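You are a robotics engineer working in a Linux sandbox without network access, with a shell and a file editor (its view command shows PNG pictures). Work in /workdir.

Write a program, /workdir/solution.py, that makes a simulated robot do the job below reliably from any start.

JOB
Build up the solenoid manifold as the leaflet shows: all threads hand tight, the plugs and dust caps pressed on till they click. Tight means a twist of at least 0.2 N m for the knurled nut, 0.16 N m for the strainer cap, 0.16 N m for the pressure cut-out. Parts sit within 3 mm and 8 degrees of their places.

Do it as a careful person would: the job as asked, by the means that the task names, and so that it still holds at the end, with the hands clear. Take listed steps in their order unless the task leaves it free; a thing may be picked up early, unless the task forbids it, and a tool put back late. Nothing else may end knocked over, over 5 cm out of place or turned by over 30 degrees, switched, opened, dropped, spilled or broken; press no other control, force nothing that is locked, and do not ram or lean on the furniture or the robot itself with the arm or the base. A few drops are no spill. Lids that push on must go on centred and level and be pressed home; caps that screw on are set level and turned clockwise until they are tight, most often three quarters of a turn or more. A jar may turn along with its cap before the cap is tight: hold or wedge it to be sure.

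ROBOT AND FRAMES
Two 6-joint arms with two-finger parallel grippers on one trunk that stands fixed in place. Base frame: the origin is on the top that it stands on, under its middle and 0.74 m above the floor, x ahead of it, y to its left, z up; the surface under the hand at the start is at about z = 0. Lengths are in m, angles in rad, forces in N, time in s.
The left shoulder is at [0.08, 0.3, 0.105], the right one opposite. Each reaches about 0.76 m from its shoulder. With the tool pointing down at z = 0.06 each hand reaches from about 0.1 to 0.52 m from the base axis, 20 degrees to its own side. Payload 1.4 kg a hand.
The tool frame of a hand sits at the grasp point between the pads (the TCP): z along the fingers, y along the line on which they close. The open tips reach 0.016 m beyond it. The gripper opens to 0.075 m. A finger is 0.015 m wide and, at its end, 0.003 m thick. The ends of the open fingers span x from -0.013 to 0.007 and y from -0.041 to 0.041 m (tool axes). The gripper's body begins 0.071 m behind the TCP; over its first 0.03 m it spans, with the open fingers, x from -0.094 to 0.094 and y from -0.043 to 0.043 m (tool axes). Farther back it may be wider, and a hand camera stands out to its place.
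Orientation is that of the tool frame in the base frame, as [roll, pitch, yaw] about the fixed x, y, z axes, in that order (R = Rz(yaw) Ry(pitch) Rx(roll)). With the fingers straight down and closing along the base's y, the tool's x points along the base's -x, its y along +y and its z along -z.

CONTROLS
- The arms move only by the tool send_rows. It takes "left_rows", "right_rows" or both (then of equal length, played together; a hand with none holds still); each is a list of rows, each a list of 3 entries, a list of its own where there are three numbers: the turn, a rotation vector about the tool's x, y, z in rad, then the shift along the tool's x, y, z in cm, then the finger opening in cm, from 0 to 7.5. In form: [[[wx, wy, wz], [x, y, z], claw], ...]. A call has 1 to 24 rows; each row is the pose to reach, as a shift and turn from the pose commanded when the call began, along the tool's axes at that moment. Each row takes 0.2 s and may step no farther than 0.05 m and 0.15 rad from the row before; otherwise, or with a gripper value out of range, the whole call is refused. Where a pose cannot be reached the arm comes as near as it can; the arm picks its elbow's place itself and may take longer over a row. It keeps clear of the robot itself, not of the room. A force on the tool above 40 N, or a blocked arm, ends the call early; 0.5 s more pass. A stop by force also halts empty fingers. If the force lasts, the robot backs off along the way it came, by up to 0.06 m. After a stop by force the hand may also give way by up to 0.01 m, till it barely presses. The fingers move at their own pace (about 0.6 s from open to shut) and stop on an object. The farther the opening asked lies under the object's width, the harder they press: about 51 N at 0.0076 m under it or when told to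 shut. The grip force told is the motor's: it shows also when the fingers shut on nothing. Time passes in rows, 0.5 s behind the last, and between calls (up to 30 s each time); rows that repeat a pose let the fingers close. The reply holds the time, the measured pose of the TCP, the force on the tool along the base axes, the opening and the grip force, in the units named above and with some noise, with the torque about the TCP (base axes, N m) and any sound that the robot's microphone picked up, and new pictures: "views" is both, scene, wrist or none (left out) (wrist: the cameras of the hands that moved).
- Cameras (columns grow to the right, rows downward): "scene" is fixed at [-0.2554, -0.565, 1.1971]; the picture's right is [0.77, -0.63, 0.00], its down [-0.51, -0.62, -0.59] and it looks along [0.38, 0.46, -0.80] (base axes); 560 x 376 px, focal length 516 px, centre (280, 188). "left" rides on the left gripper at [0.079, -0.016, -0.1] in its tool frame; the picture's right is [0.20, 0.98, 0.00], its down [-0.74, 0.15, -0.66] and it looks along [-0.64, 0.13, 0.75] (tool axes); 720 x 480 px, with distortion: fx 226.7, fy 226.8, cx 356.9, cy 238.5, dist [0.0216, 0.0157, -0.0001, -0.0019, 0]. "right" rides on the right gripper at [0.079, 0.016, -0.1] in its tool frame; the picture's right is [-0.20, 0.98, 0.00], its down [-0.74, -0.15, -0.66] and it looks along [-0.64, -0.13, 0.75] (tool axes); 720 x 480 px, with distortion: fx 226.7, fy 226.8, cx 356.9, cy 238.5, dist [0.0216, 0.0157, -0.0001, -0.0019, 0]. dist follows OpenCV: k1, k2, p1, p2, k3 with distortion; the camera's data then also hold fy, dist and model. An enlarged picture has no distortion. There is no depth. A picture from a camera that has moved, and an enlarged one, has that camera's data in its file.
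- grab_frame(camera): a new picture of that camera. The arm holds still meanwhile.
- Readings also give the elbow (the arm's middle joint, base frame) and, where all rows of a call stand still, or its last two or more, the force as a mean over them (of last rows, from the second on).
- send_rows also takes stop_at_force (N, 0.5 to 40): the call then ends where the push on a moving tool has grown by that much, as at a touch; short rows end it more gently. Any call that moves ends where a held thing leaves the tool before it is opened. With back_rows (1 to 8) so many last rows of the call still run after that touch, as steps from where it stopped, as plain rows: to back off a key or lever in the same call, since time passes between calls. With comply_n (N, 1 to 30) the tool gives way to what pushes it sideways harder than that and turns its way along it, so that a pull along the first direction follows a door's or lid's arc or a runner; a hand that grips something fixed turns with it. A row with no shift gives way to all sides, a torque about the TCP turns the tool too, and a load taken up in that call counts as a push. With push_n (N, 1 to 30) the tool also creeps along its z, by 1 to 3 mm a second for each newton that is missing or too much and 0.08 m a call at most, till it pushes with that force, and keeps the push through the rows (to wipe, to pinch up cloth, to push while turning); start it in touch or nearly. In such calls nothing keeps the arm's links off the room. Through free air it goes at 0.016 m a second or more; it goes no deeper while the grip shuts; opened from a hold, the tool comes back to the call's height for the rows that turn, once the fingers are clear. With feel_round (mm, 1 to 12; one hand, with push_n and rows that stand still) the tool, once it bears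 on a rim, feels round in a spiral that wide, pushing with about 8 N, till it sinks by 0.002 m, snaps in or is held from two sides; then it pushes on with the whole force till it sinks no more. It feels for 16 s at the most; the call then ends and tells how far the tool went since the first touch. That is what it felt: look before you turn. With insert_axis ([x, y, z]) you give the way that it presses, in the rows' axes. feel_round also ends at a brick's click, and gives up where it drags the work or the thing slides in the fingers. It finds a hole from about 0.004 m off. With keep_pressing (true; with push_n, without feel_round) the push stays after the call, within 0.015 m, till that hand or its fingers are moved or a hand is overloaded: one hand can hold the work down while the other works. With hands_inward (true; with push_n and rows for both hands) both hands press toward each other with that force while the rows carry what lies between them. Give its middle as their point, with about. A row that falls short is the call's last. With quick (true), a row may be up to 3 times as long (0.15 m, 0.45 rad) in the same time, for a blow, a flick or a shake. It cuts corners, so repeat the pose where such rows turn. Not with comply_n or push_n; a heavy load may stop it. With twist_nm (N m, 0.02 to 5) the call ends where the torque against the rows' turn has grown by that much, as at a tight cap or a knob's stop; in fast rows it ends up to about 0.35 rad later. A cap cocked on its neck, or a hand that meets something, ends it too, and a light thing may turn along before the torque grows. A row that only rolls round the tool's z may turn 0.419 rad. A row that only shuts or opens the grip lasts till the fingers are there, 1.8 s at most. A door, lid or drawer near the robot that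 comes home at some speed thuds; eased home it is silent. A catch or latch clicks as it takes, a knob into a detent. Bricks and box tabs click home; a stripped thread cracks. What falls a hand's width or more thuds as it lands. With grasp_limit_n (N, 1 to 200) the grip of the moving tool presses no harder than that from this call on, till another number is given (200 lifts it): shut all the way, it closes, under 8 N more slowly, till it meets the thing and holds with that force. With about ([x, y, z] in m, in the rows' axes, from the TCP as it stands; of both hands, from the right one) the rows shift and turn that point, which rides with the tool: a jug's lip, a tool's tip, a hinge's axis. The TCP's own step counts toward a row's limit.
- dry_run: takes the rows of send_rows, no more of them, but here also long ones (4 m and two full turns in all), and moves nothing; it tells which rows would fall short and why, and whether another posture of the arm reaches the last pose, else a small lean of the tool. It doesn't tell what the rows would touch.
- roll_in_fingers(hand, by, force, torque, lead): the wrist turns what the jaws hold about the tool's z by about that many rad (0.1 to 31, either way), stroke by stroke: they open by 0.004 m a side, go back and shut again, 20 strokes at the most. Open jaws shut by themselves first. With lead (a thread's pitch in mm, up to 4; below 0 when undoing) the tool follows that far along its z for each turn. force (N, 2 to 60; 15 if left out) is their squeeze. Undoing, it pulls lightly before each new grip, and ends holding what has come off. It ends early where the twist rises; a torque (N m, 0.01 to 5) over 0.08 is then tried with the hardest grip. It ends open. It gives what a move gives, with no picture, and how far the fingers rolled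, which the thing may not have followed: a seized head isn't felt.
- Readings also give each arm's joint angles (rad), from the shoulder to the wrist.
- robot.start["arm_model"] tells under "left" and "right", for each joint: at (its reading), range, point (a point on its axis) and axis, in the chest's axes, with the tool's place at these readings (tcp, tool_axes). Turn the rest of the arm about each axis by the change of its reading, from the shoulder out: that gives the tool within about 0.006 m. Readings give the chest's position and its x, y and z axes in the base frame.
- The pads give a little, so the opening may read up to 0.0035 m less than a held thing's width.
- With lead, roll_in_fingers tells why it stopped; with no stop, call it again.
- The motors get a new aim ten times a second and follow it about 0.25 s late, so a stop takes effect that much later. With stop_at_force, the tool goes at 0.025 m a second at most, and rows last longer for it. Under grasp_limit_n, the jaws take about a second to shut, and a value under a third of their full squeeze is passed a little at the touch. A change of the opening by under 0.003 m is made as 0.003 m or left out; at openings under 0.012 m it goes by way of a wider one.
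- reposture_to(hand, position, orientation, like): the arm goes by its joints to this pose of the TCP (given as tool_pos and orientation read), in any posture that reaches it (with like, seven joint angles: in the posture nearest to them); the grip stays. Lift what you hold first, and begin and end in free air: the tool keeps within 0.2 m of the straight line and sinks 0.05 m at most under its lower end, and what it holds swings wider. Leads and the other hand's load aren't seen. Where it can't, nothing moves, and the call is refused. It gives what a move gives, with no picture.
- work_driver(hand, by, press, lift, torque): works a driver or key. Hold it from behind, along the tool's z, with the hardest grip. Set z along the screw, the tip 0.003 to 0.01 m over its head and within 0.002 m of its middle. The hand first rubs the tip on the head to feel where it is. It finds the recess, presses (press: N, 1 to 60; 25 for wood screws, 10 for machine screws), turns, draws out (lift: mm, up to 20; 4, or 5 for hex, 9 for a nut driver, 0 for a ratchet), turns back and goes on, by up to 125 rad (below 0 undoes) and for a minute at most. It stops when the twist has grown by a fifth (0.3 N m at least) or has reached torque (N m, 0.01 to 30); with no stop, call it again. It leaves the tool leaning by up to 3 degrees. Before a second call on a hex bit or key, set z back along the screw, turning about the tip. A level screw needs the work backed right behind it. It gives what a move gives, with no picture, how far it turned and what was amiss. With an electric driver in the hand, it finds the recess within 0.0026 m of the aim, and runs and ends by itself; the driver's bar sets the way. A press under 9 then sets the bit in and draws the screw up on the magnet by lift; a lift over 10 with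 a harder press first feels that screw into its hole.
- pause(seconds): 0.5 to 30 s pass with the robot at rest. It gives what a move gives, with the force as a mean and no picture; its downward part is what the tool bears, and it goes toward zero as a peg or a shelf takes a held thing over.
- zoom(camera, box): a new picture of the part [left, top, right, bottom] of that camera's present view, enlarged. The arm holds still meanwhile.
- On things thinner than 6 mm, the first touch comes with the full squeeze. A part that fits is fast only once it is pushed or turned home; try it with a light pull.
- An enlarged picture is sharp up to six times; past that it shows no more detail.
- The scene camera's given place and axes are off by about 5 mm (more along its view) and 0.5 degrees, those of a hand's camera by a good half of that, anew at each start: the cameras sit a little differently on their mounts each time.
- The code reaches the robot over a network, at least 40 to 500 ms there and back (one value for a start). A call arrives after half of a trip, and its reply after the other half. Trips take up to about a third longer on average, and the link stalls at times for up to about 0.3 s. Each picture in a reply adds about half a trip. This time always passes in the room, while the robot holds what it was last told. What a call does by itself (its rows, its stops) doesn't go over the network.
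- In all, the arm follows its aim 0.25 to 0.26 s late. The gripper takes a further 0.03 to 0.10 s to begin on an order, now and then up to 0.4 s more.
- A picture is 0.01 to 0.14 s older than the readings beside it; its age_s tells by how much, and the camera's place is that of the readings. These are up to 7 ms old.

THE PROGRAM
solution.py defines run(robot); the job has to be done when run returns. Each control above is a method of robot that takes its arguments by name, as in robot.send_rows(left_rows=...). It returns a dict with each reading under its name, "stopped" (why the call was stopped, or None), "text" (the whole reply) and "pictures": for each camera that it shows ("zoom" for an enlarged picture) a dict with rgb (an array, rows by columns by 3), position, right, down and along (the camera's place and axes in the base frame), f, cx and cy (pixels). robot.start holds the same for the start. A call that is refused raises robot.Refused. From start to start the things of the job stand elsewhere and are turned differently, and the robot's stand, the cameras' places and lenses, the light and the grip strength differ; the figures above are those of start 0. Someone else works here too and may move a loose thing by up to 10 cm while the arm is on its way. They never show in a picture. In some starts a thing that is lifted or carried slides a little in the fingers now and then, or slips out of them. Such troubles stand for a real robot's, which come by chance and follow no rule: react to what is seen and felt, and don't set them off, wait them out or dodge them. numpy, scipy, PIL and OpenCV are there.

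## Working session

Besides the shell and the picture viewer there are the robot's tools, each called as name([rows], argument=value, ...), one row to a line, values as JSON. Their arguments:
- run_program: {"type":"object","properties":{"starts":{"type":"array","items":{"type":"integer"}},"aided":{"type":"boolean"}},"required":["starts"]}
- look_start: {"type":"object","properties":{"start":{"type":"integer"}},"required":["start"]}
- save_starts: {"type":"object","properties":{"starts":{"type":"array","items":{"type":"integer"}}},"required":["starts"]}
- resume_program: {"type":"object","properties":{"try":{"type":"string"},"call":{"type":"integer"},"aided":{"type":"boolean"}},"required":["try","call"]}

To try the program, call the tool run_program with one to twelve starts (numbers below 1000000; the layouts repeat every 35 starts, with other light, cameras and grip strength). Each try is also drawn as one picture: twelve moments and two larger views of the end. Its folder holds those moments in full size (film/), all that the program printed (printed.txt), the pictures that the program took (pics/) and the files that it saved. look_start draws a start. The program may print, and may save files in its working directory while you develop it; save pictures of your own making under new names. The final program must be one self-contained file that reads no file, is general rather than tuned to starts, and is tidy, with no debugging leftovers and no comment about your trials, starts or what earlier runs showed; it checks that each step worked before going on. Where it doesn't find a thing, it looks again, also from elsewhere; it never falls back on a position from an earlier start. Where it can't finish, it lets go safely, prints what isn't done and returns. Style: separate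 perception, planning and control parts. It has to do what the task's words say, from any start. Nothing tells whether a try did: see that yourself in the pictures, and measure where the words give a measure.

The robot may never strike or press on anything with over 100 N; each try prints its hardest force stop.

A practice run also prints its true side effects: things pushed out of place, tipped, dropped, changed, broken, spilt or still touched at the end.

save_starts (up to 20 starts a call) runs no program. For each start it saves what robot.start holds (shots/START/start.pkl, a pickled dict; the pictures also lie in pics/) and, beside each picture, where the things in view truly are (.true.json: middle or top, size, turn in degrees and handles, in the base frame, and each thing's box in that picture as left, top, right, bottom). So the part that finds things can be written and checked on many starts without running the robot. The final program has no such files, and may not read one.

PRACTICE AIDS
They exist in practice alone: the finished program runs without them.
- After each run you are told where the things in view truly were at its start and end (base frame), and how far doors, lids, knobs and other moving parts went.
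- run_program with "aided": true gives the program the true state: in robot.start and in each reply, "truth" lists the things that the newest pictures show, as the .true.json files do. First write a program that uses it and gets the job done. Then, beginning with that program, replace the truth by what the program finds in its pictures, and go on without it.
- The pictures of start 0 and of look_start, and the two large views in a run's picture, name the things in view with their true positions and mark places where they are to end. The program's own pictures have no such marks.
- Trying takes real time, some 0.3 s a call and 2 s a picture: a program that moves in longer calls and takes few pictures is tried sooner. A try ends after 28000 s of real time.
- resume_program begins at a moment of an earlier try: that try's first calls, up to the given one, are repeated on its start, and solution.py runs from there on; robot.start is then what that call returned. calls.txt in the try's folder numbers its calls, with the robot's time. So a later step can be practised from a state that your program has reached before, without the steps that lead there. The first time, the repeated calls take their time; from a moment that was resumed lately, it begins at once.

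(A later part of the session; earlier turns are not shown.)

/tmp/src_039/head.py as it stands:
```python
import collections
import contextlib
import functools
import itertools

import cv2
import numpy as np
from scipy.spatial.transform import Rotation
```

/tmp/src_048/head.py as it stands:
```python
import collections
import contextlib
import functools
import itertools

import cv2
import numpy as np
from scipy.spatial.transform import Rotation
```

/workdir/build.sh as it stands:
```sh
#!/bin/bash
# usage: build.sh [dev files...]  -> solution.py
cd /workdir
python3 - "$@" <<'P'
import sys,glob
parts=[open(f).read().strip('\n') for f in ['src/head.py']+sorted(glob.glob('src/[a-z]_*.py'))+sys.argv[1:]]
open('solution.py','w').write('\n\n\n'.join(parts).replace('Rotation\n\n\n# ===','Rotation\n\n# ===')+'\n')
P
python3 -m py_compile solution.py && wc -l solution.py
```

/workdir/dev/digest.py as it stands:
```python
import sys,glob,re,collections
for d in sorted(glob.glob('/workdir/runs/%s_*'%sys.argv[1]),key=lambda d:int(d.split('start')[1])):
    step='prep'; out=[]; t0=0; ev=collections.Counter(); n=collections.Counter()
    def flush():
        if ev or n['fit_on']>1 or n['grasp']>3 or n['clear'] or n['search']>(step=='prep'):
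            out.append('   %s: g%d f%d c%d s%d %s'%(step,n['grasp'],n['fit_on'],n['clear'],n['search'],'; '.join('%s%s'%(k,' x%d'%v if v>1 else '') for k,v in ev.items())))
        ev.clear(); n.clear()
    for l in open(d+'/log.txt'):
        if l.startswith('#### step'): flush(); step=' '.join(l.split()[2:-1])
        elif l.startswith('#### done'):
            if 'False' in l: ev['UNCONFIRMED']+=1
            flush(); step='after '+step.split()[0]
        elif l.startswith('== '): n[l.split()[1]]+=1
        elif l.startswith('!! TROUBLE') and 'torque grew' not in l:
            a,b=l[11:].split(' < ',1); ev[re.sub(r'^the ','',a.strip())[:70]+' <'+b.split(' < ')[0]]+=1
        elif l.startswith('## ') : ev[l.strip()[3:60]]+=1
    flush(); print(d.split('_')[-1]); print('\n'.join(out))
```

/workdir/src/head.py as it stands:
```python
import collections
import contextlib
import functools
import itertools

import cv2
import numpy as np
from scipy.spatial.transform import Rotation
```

```bash
cd /workdir && cat dev/logging_layer.py; ./build.sh dev/logging_layer.py; df -h /workdir | tail -1
```

```text
# ---- development logging ----
import sys, pickle, time, traceback, builtins, os
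np.set_printoptions(precision=4, suppress=True, linewidth=200)
_LOG = open("log.txt", "w", buffering=1)
_REC, _FITS, _SNAPS, _SIGHTS = [], [], [], []
def say(*a): _LOG.write(" ".join(str(x) for x in a) + "\n")
def print(*a, **k): say("##", *a); builtins.print(*a, **k)
def mmdeg(d): return " ".join("%.1f" % a for a in np.r_[d[:3] / MM, d[3:] / DEG])
def name_of(shape):
    return next((k.name for k in KINDS if k.shape is shape), "manifold" if shape is MANIFOLD else "leaflet" if shape is LEAFLET else "seal ring" if shape.soft else "fingers")
class Spy:
    def __init__(s, robot): s.r, s.start, s.n, s.clock, s.truth = robot, robot.start, 0, 0, []
    def __getattr__(s, name):
        f = getattr(s.r, name)
        if name == "Refused": return f
        def call(**kw):
            r = f(**kw); s.n += 1; s.clock = r.get("clock", s.clock)
            _REC.append((name, kw, {k: v for k, v in r.items() if k != "pictures"},
                         {c: {k: v for k, v in p.items() if k != "rgb"} for c, p in (r.get("pictures") or {}).items()}))
            if r.get("truth"): s.truth = r["truth"].get("things", []) if isinstance(r["truth"], dict) else r["truth"]
            side = "left" if "left_rows" in kw or kw.get("hand") == "left" else "right"
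            if name not in ("zoom", "grab_frame", "dry_run"):
                extra = [l for l in r["text"].split("\n") if l.strip() and not l.lstrip().startswith(("left_", "right_", "clock", "chest", "left joints", "right joints", "stopped"))]
                say("[%d %.0fs]" % (s.n, s.clock), name[:4], side[0], len(kw.get(side + "_rows", [])), {k: v for k, v in kw.items() if "rows" not in k} or "",
                    "gap %.1f" % (r[side + "_grip_width"] * 1000), "g", r[side + "_finger_force"], "F", r[side + "_contact_force"], "T", r[side + "_torque"], (r["stopped"] or "")[:90], " / ".join(extra)[:300])
            else: say("[%d]" % s.n, name, kw.get("camera"))
            return r
        return call
def snapshot(world):
    return dict(joints=dict(world.joints), gaps=dict(world.gaps), values={k: v.copy() for k, v in world.belief.values.items() if not isinstance(k, Thing)},
        things=[(name_of(t.shape), t.parent, world.frame(t)) for t in (world.manifold, world.leaflet, *world.parts) if t.parent])
def _note(self, view, shape, best, step, surprise):
    say("    fit", view.name, name_of(shape), "q%.2f n%d s%.1f |" % (best.quality, best.count, surprise), mmdeg(step))
    _FITS.append(dict(call=view.call, camera=view.camera, wood=view.wood, white=view.white, shape=name_of(shape), frame=best.frame, quality=best.quality, count=best.count, surprise=surprise, name=view.name, step=step,
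        information=best.information, **{**snapshot(self.world), "all_joints": dict(self.world.joints), "joints": view.joints}))
_best_fit = best_fit
def best_fit(view, body, others, spread, *a):
    best, caller = _best_fit(view, body, others, spread, *a), sys._getframe(1)
    if caller.f_code.co_name == "measure":
        step = difference(best.frame, body.frame)
        _note(caller.f_locals["self"], view, body.shape, best, step, step @ np.linalg.solve(spread, step))
    return best
def _wrap(cls, name, before=None, after=None):
    f = getattr(cls, name)
    def g(self, *a, **k):
        if before: before(self, *a, **k)
        t = time.process_time(); r = f(self, *a, **k)
        if after: after(self, r, time.process_time() - t, *a, **k)
        return r
    setattr(cls, name, g)
def _adopted(self, view, t, *a, **k):
    view.call = self.robot.n; _SNAPS.append(dict(call=view.call, name=view.name, camera=view.camera, wood=view.wood, white=view.white, **snapshot(self.world)))
_wrap(Eyes, "adopt", after=_adopted)
def _identified(self, f, t, view, place, *a, **k):
    say("    cand", view.call, (place[:2] * 1000).round(), f.kind.name, "up", f.frame[2, :3].round() + 0, "m%.0f q%.2f %s cpu %.1f" % (f.merit, f.quality, "" if f.flat else "LEAN", t))
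    _SIGHTS.append(dict(call=view.call, place=place, kind=f.kind.name, frame=f.frame, merit=f.merit, quality=f.quality, flat=f.flat))
_wrap(Finder, "identify", after=_identified)
_presence = presence
def presence(view, body, others):
    p = _presence(view, body, others); say("    presence", name_of(body.shape), "%.2f" % p); return p
_wrap(Arm, "glide", after=lambda self, r, t, tool, *a, **k: say("    miss", mmdeg(difference(self.tool, tool))))
_wrap(Arm, "travel", after=lambda self, r, t, goal, *a, **k: say("    arrive", ((self.joints - goal) * 1000).round(), "cpu %.1f" % t))
def _hold(h): return "%s(%.3f %.3f) t%d o%.0f c%.1f" % (h.side[0], *h.tool[:2, 3], np.arccos(-h.tool[2, 2].clip(-1, 1)) / DEG * np.sign(h.tool[2, 0]), (h.opening - h.grasp.width) * 500, h.cost) + (" s%.1f" % h.stroke if h.stroke else "")
_wrap(Router, "plan", after=lambda self, H, t, *a, **k: say("  plan", self.kind.name, "cpu %.1f" % t, " | ".join(map(_hold, H))))
for _c, _n in [(Scout, "inspect"), (Scout, "looks_seated")] + [(Handler, n) for n in ("grasp", "carry", "set_down", "fit_on", "clear", "make_room")]:
    _wrap(_c, _n, before=lambda self, *a, _n=_n, **k: (lambda part: say("==", _n, part.kind.name, part.parent and (self.world.middle(part) * 1000).round(1), "%.0fs" % self.eyes.robot.clock))(next(x for x in a if isinstance(x, Thing))))
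_wrap(Scout, "search", before=lambda self, *a, **k: say("== search", k, [p.kind.name for p in self.world.missing()]), after=lambda self, r, t, *a, **k: say("== searched; missing", [p.kind.name for p in self.world.missing()]))
def truth_near(robot, point):
    T = [t for t in robot.truth if "centre" in t and np.linalg.norm((np.array(t["centre"]) - point)[:2]) < 0.025 and t["centre"][2] > 0.03]
    return " ; ".join("%s %s y%s t%s %s" % (t["name"], t["centre"], t["yaw"], t["tilt"], t["foot_top_z"]) for t in T[-9:])
def _at(self, tag):
    f = inv(self.world.seat(self.step, 0)) @ self.arm.tool @ self.in_hand
    say("    AT", tag, (f[:3, 3] / MM).round(1), "tilt", (f[:2, 2] / DEG).round(1), "turn %.2f" % self.turn)
for _n in ("hover", "lower", "stir", "press", "stroke", "regrip", "poke"):
    _wrap(Seating, _n, before=(lambda self, *a, **k: _at(self, "caught")) if _n == "stir" else None, after=None if _n == "poke" else lambda self, r, t, *a, _n=_n, **k: _at(self, "%s %s" % (_n, "" if r is None else r)))
def _seated(self, r, t, side, part):
    f = self.world.belief.values[part]
    say("  SEATED", part.kind.name, r, (f[:3, 3] / MM).round(1), (rotvec(f) / DEG).round(1), "sd %.1f" % (np.sqrt(self.world.belief.spread(self.world.belief.pose(part))[2, 2]) / MM), "TRUTH", truth_near(self.robot, self.world.middle(part)))
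_wrap(Scout, "looks_seated", after=_seated)
_wrap(Job, "do", before=lambda self, step: say("#### step", STEPS.index(step) + 1, step.kind.name, "%.0fs" % self.scout.robot.clock), after=lambda self, r, t, step: (say("#### done", step.kind.name, r, "cpu %.0f" % t), dump(self)))
_wrap(Trouble, "__init__", before=lambda self, *a: say("!! TROUBLE", str(a[0])[:100], "<", " < ".join(f.name for f in traceback.extract_stack()[::-1] if f.name not in ("g", "<lambda>"))[:110]))
def dump(job):
    pickle.dump(dict(start=job.scout.robot.start, calls=_REC, fits=_FITS, snaps=_SNAPS, sights=_SIGHTS, end=snapshot(job.world)), open("rec.pkl", "wb"))
def run(robot):
    job = Job(Spy(robot))
    try:
        try: job.build()
        except Trouble as trouble: print(f"Gave up: {trouble}.")
        finally: job.finish()
    except Exception: print(traceback.format_exc()[-700:])
    print("end %.0fs cpu %.0f" % (job.scout.robot.clock, time.process_time())); dump(job)
2797 solution.py
/dev/vda        252G   16G   66G  20% /
```

run_program(starts=[229,211], aided=true)

```text
start 229: the program ran to its end; ended at 2626 s after 1281 calls; force stops 0; side effects: none; picture: runs/049_start229/film.png
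truly, at the start (base frame, m): seal ring middle [0.223, 0.695, 0.004], turned -18.0 degrees; valve coil middle [0.441, 0.475, 0.02], turned -117.0 degrees; seal ring middle [0.286, 0.299, 0.004], turned 141.0 degrees; valve coil middle [0.277, 0.445, 0.02], turned -163.0 degrees; seal ring middle [0.533, 0.604, 0.004], turned 106.0 degrees; valve coil middle [0.487, 0.758, 0.02], turned 63.0 degrees; mesh strainer middle [0.251, 0.545, 0.024], turned 123.0 degrees; knurled nut middle [0.354, -0.083, 0.008], turned -66.0 degrees; coil plug middle [0.424, -0.128, 0.013], turned 75.0 degrees; knurled nut middle [0.486, -0.04, 0.008], turned 163.0 degrees; coil plug middle [0.208, 0.02, 0.013], turned 29.0 degrees; knurled nut middle [0.08, -0.027, 0.008], turned 118.0 degrees; coil plug middle [0.29, -0.223, 0.013], turned -103.0 degrees; strainer cap middle [0.145, 0.504, 0.014], turned 134.0 degrees; pressure cut-out middle [0.172, -0.053, 0.013], turned 70.0 degrees; dust cap middle [0.43, 0.048, 0.008], turned -37.0 degrees
truly, at the end (base frame, m): valve coil middle [0.346, 0.323, 0.076], turned -105.0 degrees; seal ring middle [0.361, 0.319, 0.052], turned 25.0 degrees; valve coil middle [0.332, 0.251, 0.076], turned -101.0 degrees; seal ring middle [0.348, 0.248, 0.052], turned 67.0 degrees; valve coil middle [0.318, 0.181, 0.076], turned -101.0 degrees; mesh strainer middle [0.376, 0.393, 0.076], turned 143.0 degrees; coil plug middle [0.303, 0.256, 0.086], turned -100.0 degrees; knurled nut middle [0.362, 0.319, 0.104], turned -58.0 degrees; coil plug middle [0.318, 0.331, 0.086], turned -105.0 degrees; knurled nut middle [0.334, 0.177, 0.104], turned 179.0 degrees; coil plug middle [0.289, 0.186, 0.086], turned -101.0 degrees; pressure cut-out middle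 [0.319, 0.103, 0.088], turned 125.0 degrees; dust cap middle [0.437, 0.381, 0.064], turned 87.0 degrees; dust cap middle [0.38, 0.091, 0.064], turned 179.0 degrees
end 2626s cpu 349

start 211: the program ran to its end; ended at 2693 s after 1258 calls; force stops 0; side effects: none; picture: runs/049_start211/film.png
truly, at the start (base frame, m): seal ring middle [0.477, 0.228, 0.004], turned -22.0 degrees; valve coil middle [0.575, 0.507, 0.02], turned -57.0 degrees; valve coil middle [0.142, 0.558, 0.02], turned 123.0 degrees; seal ring middle [0.376, 0.484, 0.004], turned -51.0 degrees; valve coil middle [0.275, 0.318, 0.02], turned 66.0 degrees; mesh strainer middle [0.305, 0.449, 0.024], turned 103.0 degrees; knurled nut middle [0.178, -0.14, 0.008], turned -155.0 degrees; coil plug middle [0.316, -0.234, 0.013], turned -144.0 degrees; knurled nut middle [0.503, -0.203, 0.008], turned 48.0 degrees; coil plug middle [0.142, -0.005, 0.013], turned -18.0 degrees; knurled nut middle [0.376, -0.401, 0.008], turned -133.0 degrees; coil plug middle [0.314, -0.302, 0.013], turned -42.0 degrees; strainer cap middle [0.423, 0.404, 0.014], turned -5.0 degrees; pressure cut-out middle [0.235, 0.019, 0.013], turned -163.0 degrees; dust cap middle [0.4, -0.187, 0.008], turned 125.0 degrees; plug holder middle [0.261, -0.215, 0.011], turned -99.0 degrees
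truly, at the end (base frame, m): seal ring middle [0.337, 0.097, 0.052], turned -71.0 degrees; valve coil middle [0.332, 0.171, 0.076], turned -99.0 degrees; valve coil middle [0.321, 0.1, 0.076], turned -99.0 degrees; seal ring middle [0.326, 0.026, 0.052], turned -51.0 degrees; valve coil middle [0.309, 0.028, 0.076], turned -99.0 degrees; mesh strainer middle [0.361, 0.243, 0.076], turned -23.0 degrees; knurled nut middle [0.348, 0.168, 0.104], turned -87.0 degrees; coil plug middle [0.292, 0.105, 0.086], turned -99.0 degrees; knurled nut middle [0.337, 0.097, 0.104], turned -45.0 degrees; coil plug middle [0.304, 0.175, 0.086], turned -100.0 degrees; knurled nut middle [0.326, 0.026, 0.104], turned 11.0 degrees; coil plug middle [0.281, 0.033, 0.086], turned -100.0 degrees; strainer cap middle [0.361, 0.243, 0.092], turned 16.0 degrees; pressure cut-out middle [0.313, -0.049, 0.088], turned -129.0 degrees; dust cap middle [0.375, -0.059, 0.064], turned 62.0 degrees; plug holder middle [0.261, -0.215, 0.011], turned -99.0 degrees
end 2692s cpu 330
```

```bash
cd /workdir && python3 dev/digest.py 049 | grep -vE "s0 $" | cut -c1-220 | head -40
```

```text
start211
   3 blue dust cap: g4 f1 c0 s0 arm fell short <send x2
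   8 seal ring: g5 f1 c1 s2 seal ring is not where it was <inspect; stopped in row 6 (left hand): the held thing left the tool; the comman <send
   after 17: g0 f0 c0 s0 end 2692s cpu 330
start229
   10 green coil: g6 f1 c1 s2 stopped in row 7 (left hand): the held thing left the tool; the comman <send; stopped in row 6 (left hand): the held thing left the tool; the comman <send
   11 red coil: g3 f1 c0 s0 fingers do not get down beside the red coil <grasp
   14 knurled nut: g6 f1 c0 s0 arm fell short <send x5
   after 17: g0 f0 c0 s0 end 2626s cpu 349
```

View /workdir/runs/049_start229/film.png

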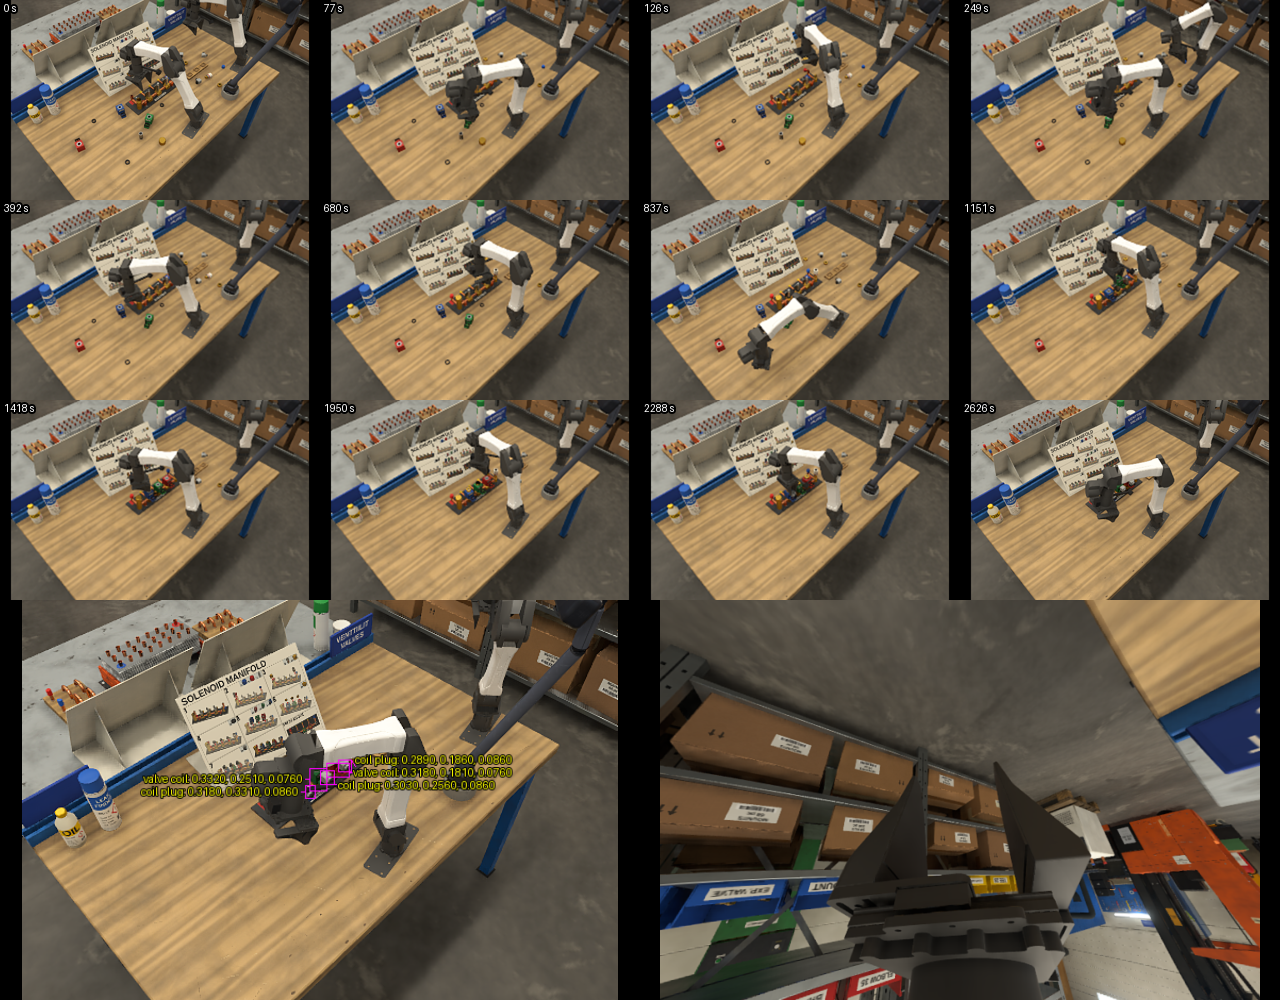

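```bash
cd /workdir && cat dev/seg.sh; dev/seg.sh 049 229 14 "==|plan|TROUBLE|reach" 260 | head -50
```

```text
#!/bin/bash
# seg.sh run start step [pattern] [width]
awk "/#### step $3 /{a=1} a{print} a&&/#### done/{exit}" /workdir/runs/$1_start$2/log.txt | grep -E "${4:-==|TROUBLE|plan}" | sed 's/ < do < build.*//; s/{.grasp_limit_n.: \([0-9]*\)}/G\1/; s/  */ /g' | cut -c1-${5:-150}
 plan knurled nut cpu 1.4 l(0.081 -0.030) t0 o9 c4.4 | l(0.334 0.177) t0 o4 c1.2 s2.7
== inspect knurled nut [ 81.3 -30.1 8. ] 1844s
 plan knurled nut cpu 1.6 l(0.080 -0.029) t0 o5 c4.2 | l(0.334 0.177) t0 o4 c1.3 s2.7
== grasp knurled nut [ 79.9 -29.4 8. ] 1851s
[917 1856s] send l 5 gap 37.0 g 0.1 F [0.4, 1.3, 0.9] T [0.04, 0.08, 0.0] left hand out of reach, approached as far as the arm can: row 3 (row 3: the arm would meet the robot's body; short by 0.011 m and 0.0 rad)
!! TROUBLE the arm fell short < send < follow < glide < settle < grasp < bring
 plan knurled nut cpu 0.1 l(0.080 -0.030) t0 o5 c4.0 | l(0.334 0.177) t0 o4 c1.3 s2.7
== inspect knurled nut [ 79.8 -29.6 8. ] 1856s
 plan knurled nut cpu 0.1 l(0.080 -0.029) t0 o9 c4.1 | l(0.334 0.177) t0 o4 c1.3 s2.7
== grasp knurled nut [ 80.4 -29. 8. ] 1858s
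[922 1862s] send l 5 gap 45.0 g 0.0 F [1.0, -0.6, 0.9] T [0.02, 0.01, -0.01] left hand out of reach, approached as far as the arm can: row 3 (row 3: the arm would meet the robot's body; short by 0.011 m and 0.0 rad)
!! TROUBLE the arm fell short < send < follow < glide < settle < grasp < bring
 plan knurled nut cpu 1.6 l(0.082 -0.029) t7 o9 c3.8 | l(0.334 0.179) t7 o4 c2.6 s1.0
== inspect knurled nut [ 80. -28.6 8. ] 1862s
 plan knurled nut cpu 1.7 l(0.082 -0.028) t7 o9 c3.7 | l(0.334 0.179) t7 o4 c2.6 s1.0
== grasp knurled nut [ 80.4 -28.5 8. ] 1866s
[930 1875s] send l 4 gap 45.0 g 0.1 F [1.1, -0.4, 1.1] T [0.03, 0.02, -0.05] left hand out of reach, approached as far as the arm can: row 1 (row 1: the arm would meet the robot's body; short by 0.006 m and 0.0 rad)
!! TROUBLE the arm fell short < send < follow < glide < settle < grasp < bring
 plan knurled nut cpu 1.5 l(0.081 -0.027) t7 o9 c4.0 | l(0.334 0.179) t7 o4 c2.6 s1.0
== inspect knurled nut [ 79.4 -27.3 8. ] 1878s
 plan knurled nut cpu 1.7 l(0.082 -0.028) t7 o9 c3.8 | l(0.334 0.179) t7 o4 c2.6 s1.0
== grasp knurled nut [ 80.7 -27.7 8. ] 1882s
[940 1891s] send l 3 gap 45.0 g 0.0 F [0.6, -0.7, 0.5] T [0.01, -0.01, 0.01] left hand out of reach, approached as far as the arm can: row 1 (row 1: the arm would meet the robot's body; short by 0.003 m and 0.0 rad)
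!! TROUBLE the arm fell short < send < follow < glide < settle < grasp < bring
 plan knurled nut cpu 1.7 l(0.080 -0.027) t0 o3 c5.6 | l(0.334 0.177) t0 o4 c1.3 s2.7
== inspect knurled nut [ 79.8 -26.8 8. ] 1891s
[941 1895s] send l 16 G50 gap 75.0 g 0.0 F [-0.2, 2.3, -1.1] T [-0.01, 0.04, 0.03] left hand out of reach, approached as far as the arm can: row 9 (row 9: the arm would meet the robot's body; short by 0.004 m and 0.14 rad)
!! TROUBLE the arm fell short < send < travel < look_with < inspect < bring
 plan knurled nut cpu 2.0 l(0.085 -0.027) t22 o9 c1.5 | l(0.188 0.146) t22 o9 c0.5 | l(0.186 0.152) t-7 o9 c0.4 | l(0.333 0.177) t-7 o4 c1.4 s2.7
== grasp knurled nut [ 80.5 -25.7 8. ] 1897s
 plan knurled nut cpu 1.8 l(0.188 0.146) t22 o9 c0.7 | l(0.186 0.150) t0 o9 c0.3 | l(0.334 0.177) t0 o4 c1.3 s2.7
== carry knurled nut [ 78.6 -22.3 46.8] 1915s
== set_down knurled nut [184.7 150. 52.8] 1920s
 plan knurled nut cpu 0.1 l(0.186 0.150) t0 o9 c1.0 | l(0.334 0.177) t0 o4 c1.3 s2.7
== inspect knurled nut [186. 150. 8.] 1928s
 plan knurled nut cpu 0.1 l(0.188 0.150) t0 o9 c0.4 | l(0.334 0.177) t0 o4 c1.3 s2.7
== grasp knurled nut [188. 149.5 8. ] 1930s
 plan knurled nut cpu 0.0 l(0.334 0.177) t0 o4 c1.3 s2.7
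== carry knurled nut [187.5 150.3 48.3] 1946s
== fit_on knurled nut [337.2 176.9 130.6] 1950s
!! TROUBLE stopped in row 17 (left hand): the torque grew by the amount asked; the commanded pose is now the me < send < follow < stroke < screw < fit_on
== looks_seated knurled nut [334.3 177.3 104. ] 2163s
```

```bash
cd /workdir && dev/seg.sh 049 211 3 "==|plan|TROUBLE|reach" 260 | head -30; grep -c "fell short" runs/04[08]*/log.txt runs/03[389]*/log.txt | grep -v ":0"
```

```text
 plan blue dust cap cpu 5.5 l(0.129 -0.245) t-45 o5 c8.2 | l(0.370 -0.159) t-45 o9 c1.4 | r(0.375 -0.165) t0 o9 c0.4 | r(0.374 -0.059) t0 o4 c1.0
== inspect blue dust cap [ 123.4 -250.4 8. ] 253s
 plan blue dust cap cpu 5.4 l(0.128 -0.244) t-45 o5 c7.9 | l(0.370 -0.159) t-45 o9 c1.4 | r(0.375 -0.165) t0 o9 c0.4 | r(0.374 -0.059) t0 o4 c1.0
== grasp blue dust cap [ 122.8 -249.9 8. ] 265s
[161 273s] send l 6 G50 gap 31.3 g 0.0 F [1.4, -5.8, 1.0] T [0.05, 0.01, -0.03] left hand out of reach, approached as far as the arm can: row 5 (row 5: the arm would meet the robot's body; short by 0.005 m and 0.017 rad)
!! TROUBLE the arm fell short < send < travel < grasp < bring
 plan blue dust cap cpu 5.3 l(0.128 -0.244) t-45 o5 c7.6 | l(0.370 -0.159) t-45 o9 c1.4 | r(0.375 -0.165) t0 o9 c0.4 | r(0.374 -0.059) t0 o4 c1.0
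== inspect blue dust cap [ 122.8 -249.9 8. ] 273s
 plan blue dust cap cpu 5.5 l(0.129 -0.244) t-45 o5 c7.8 | l(0.370 -0.159) t-45 o9 c1.4 | r(0.375 -0.165) t0 o9 c0.4 | r(0.374 -0.059) t0 o4 c1.0
== grasp blue dust cap [ 123.1 -249.1 8. ] 280s
[164 289s] send l 6 G50 gap 32.0 g 0.0 F [-2.2, 5.8, -1.6] T [0.01, 0.0, 0.07] left hand out of reach, approached as far as the arm can: row 5 (row 5: the arm would meet the robot's body; short by 0.008 m and 0.017 rad)
!! TROUBLE the arm fell short < send < travel < grasp < bring
 plan blue dust cap cpu 6.1 l(0.127 -0.242) t-45 o3 c9.5 | l(0.370 -0.159) t-45 o9 c1.8 | r(0.375 -0.165) t0 o9 c0.4 | r(0.374 -0.059) t0 o4 c1.0
== inspect blue dust cap [ 123.1 -249.1 8. ] 289s
 plan blue dust cap cpu 5.2 l(0.127 -0.241) t-45 o5 c9.2 | l(0.370 -0.159) t-45 o9 c1.8 | r(0.375 -0.165) t0 o9 c0.4 | r(0.374 -0.059) t0 o4 c1.0
== grasp blue dust cap [ 123. -247.7 8. ] 297s
 plan blue dust cap cpu 2.1 l(0.370 -0.160) t-45 o9 c0.8 | r(0.375 -0.165) t0 o9 c0.4 | r(0.373 -0.059) t0 o4 c1.0
== carry blue dust cap [ 124.4 -246.3 44. ] 319s
== set_down blue dust cap [ 374.7 -168.3 56.4] 325s
 plan blue dust cap cpu 0.6 r(0.375 -0.165) t0 o9 c1.1 | r(0.373 -0.059) t0 o4 c1.0
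== inspect blue dust cap [ 375. -165. 8.] 334s
 plan blue dust cap cpu 0.2 r(0.373 -0.171) t0 o9 c0.6 | r(0.374 -0.059) t0 o4 c0.9
== grasp blue dust cap [ 373.1 -170.6 8. ] 345s
 plan blue dust cap cpu 0.1 r(0.374 -0.059) t0 o4 c1.0
== carry blue dust cap [ 371.9 -172.1 49.8] 364s
== fit_on blue dust cap [373.3 -58.1 86.8] 368s
== looks_seated blue dust cap [373.9 -58.7 64. ] 390s
runs/040_start176/log.txt:2
runs/048_start211/log.txt:2
runs/048_start220/log.txt:2
runs/033_start10/log.txt:1
runs/033_start19/log.txt:2
runs/038_start106/log.txt:2
runs/038_start124/log.txt:11
runs/039_start150/log.txt:3
runs/039_start159/log.txt:7
```

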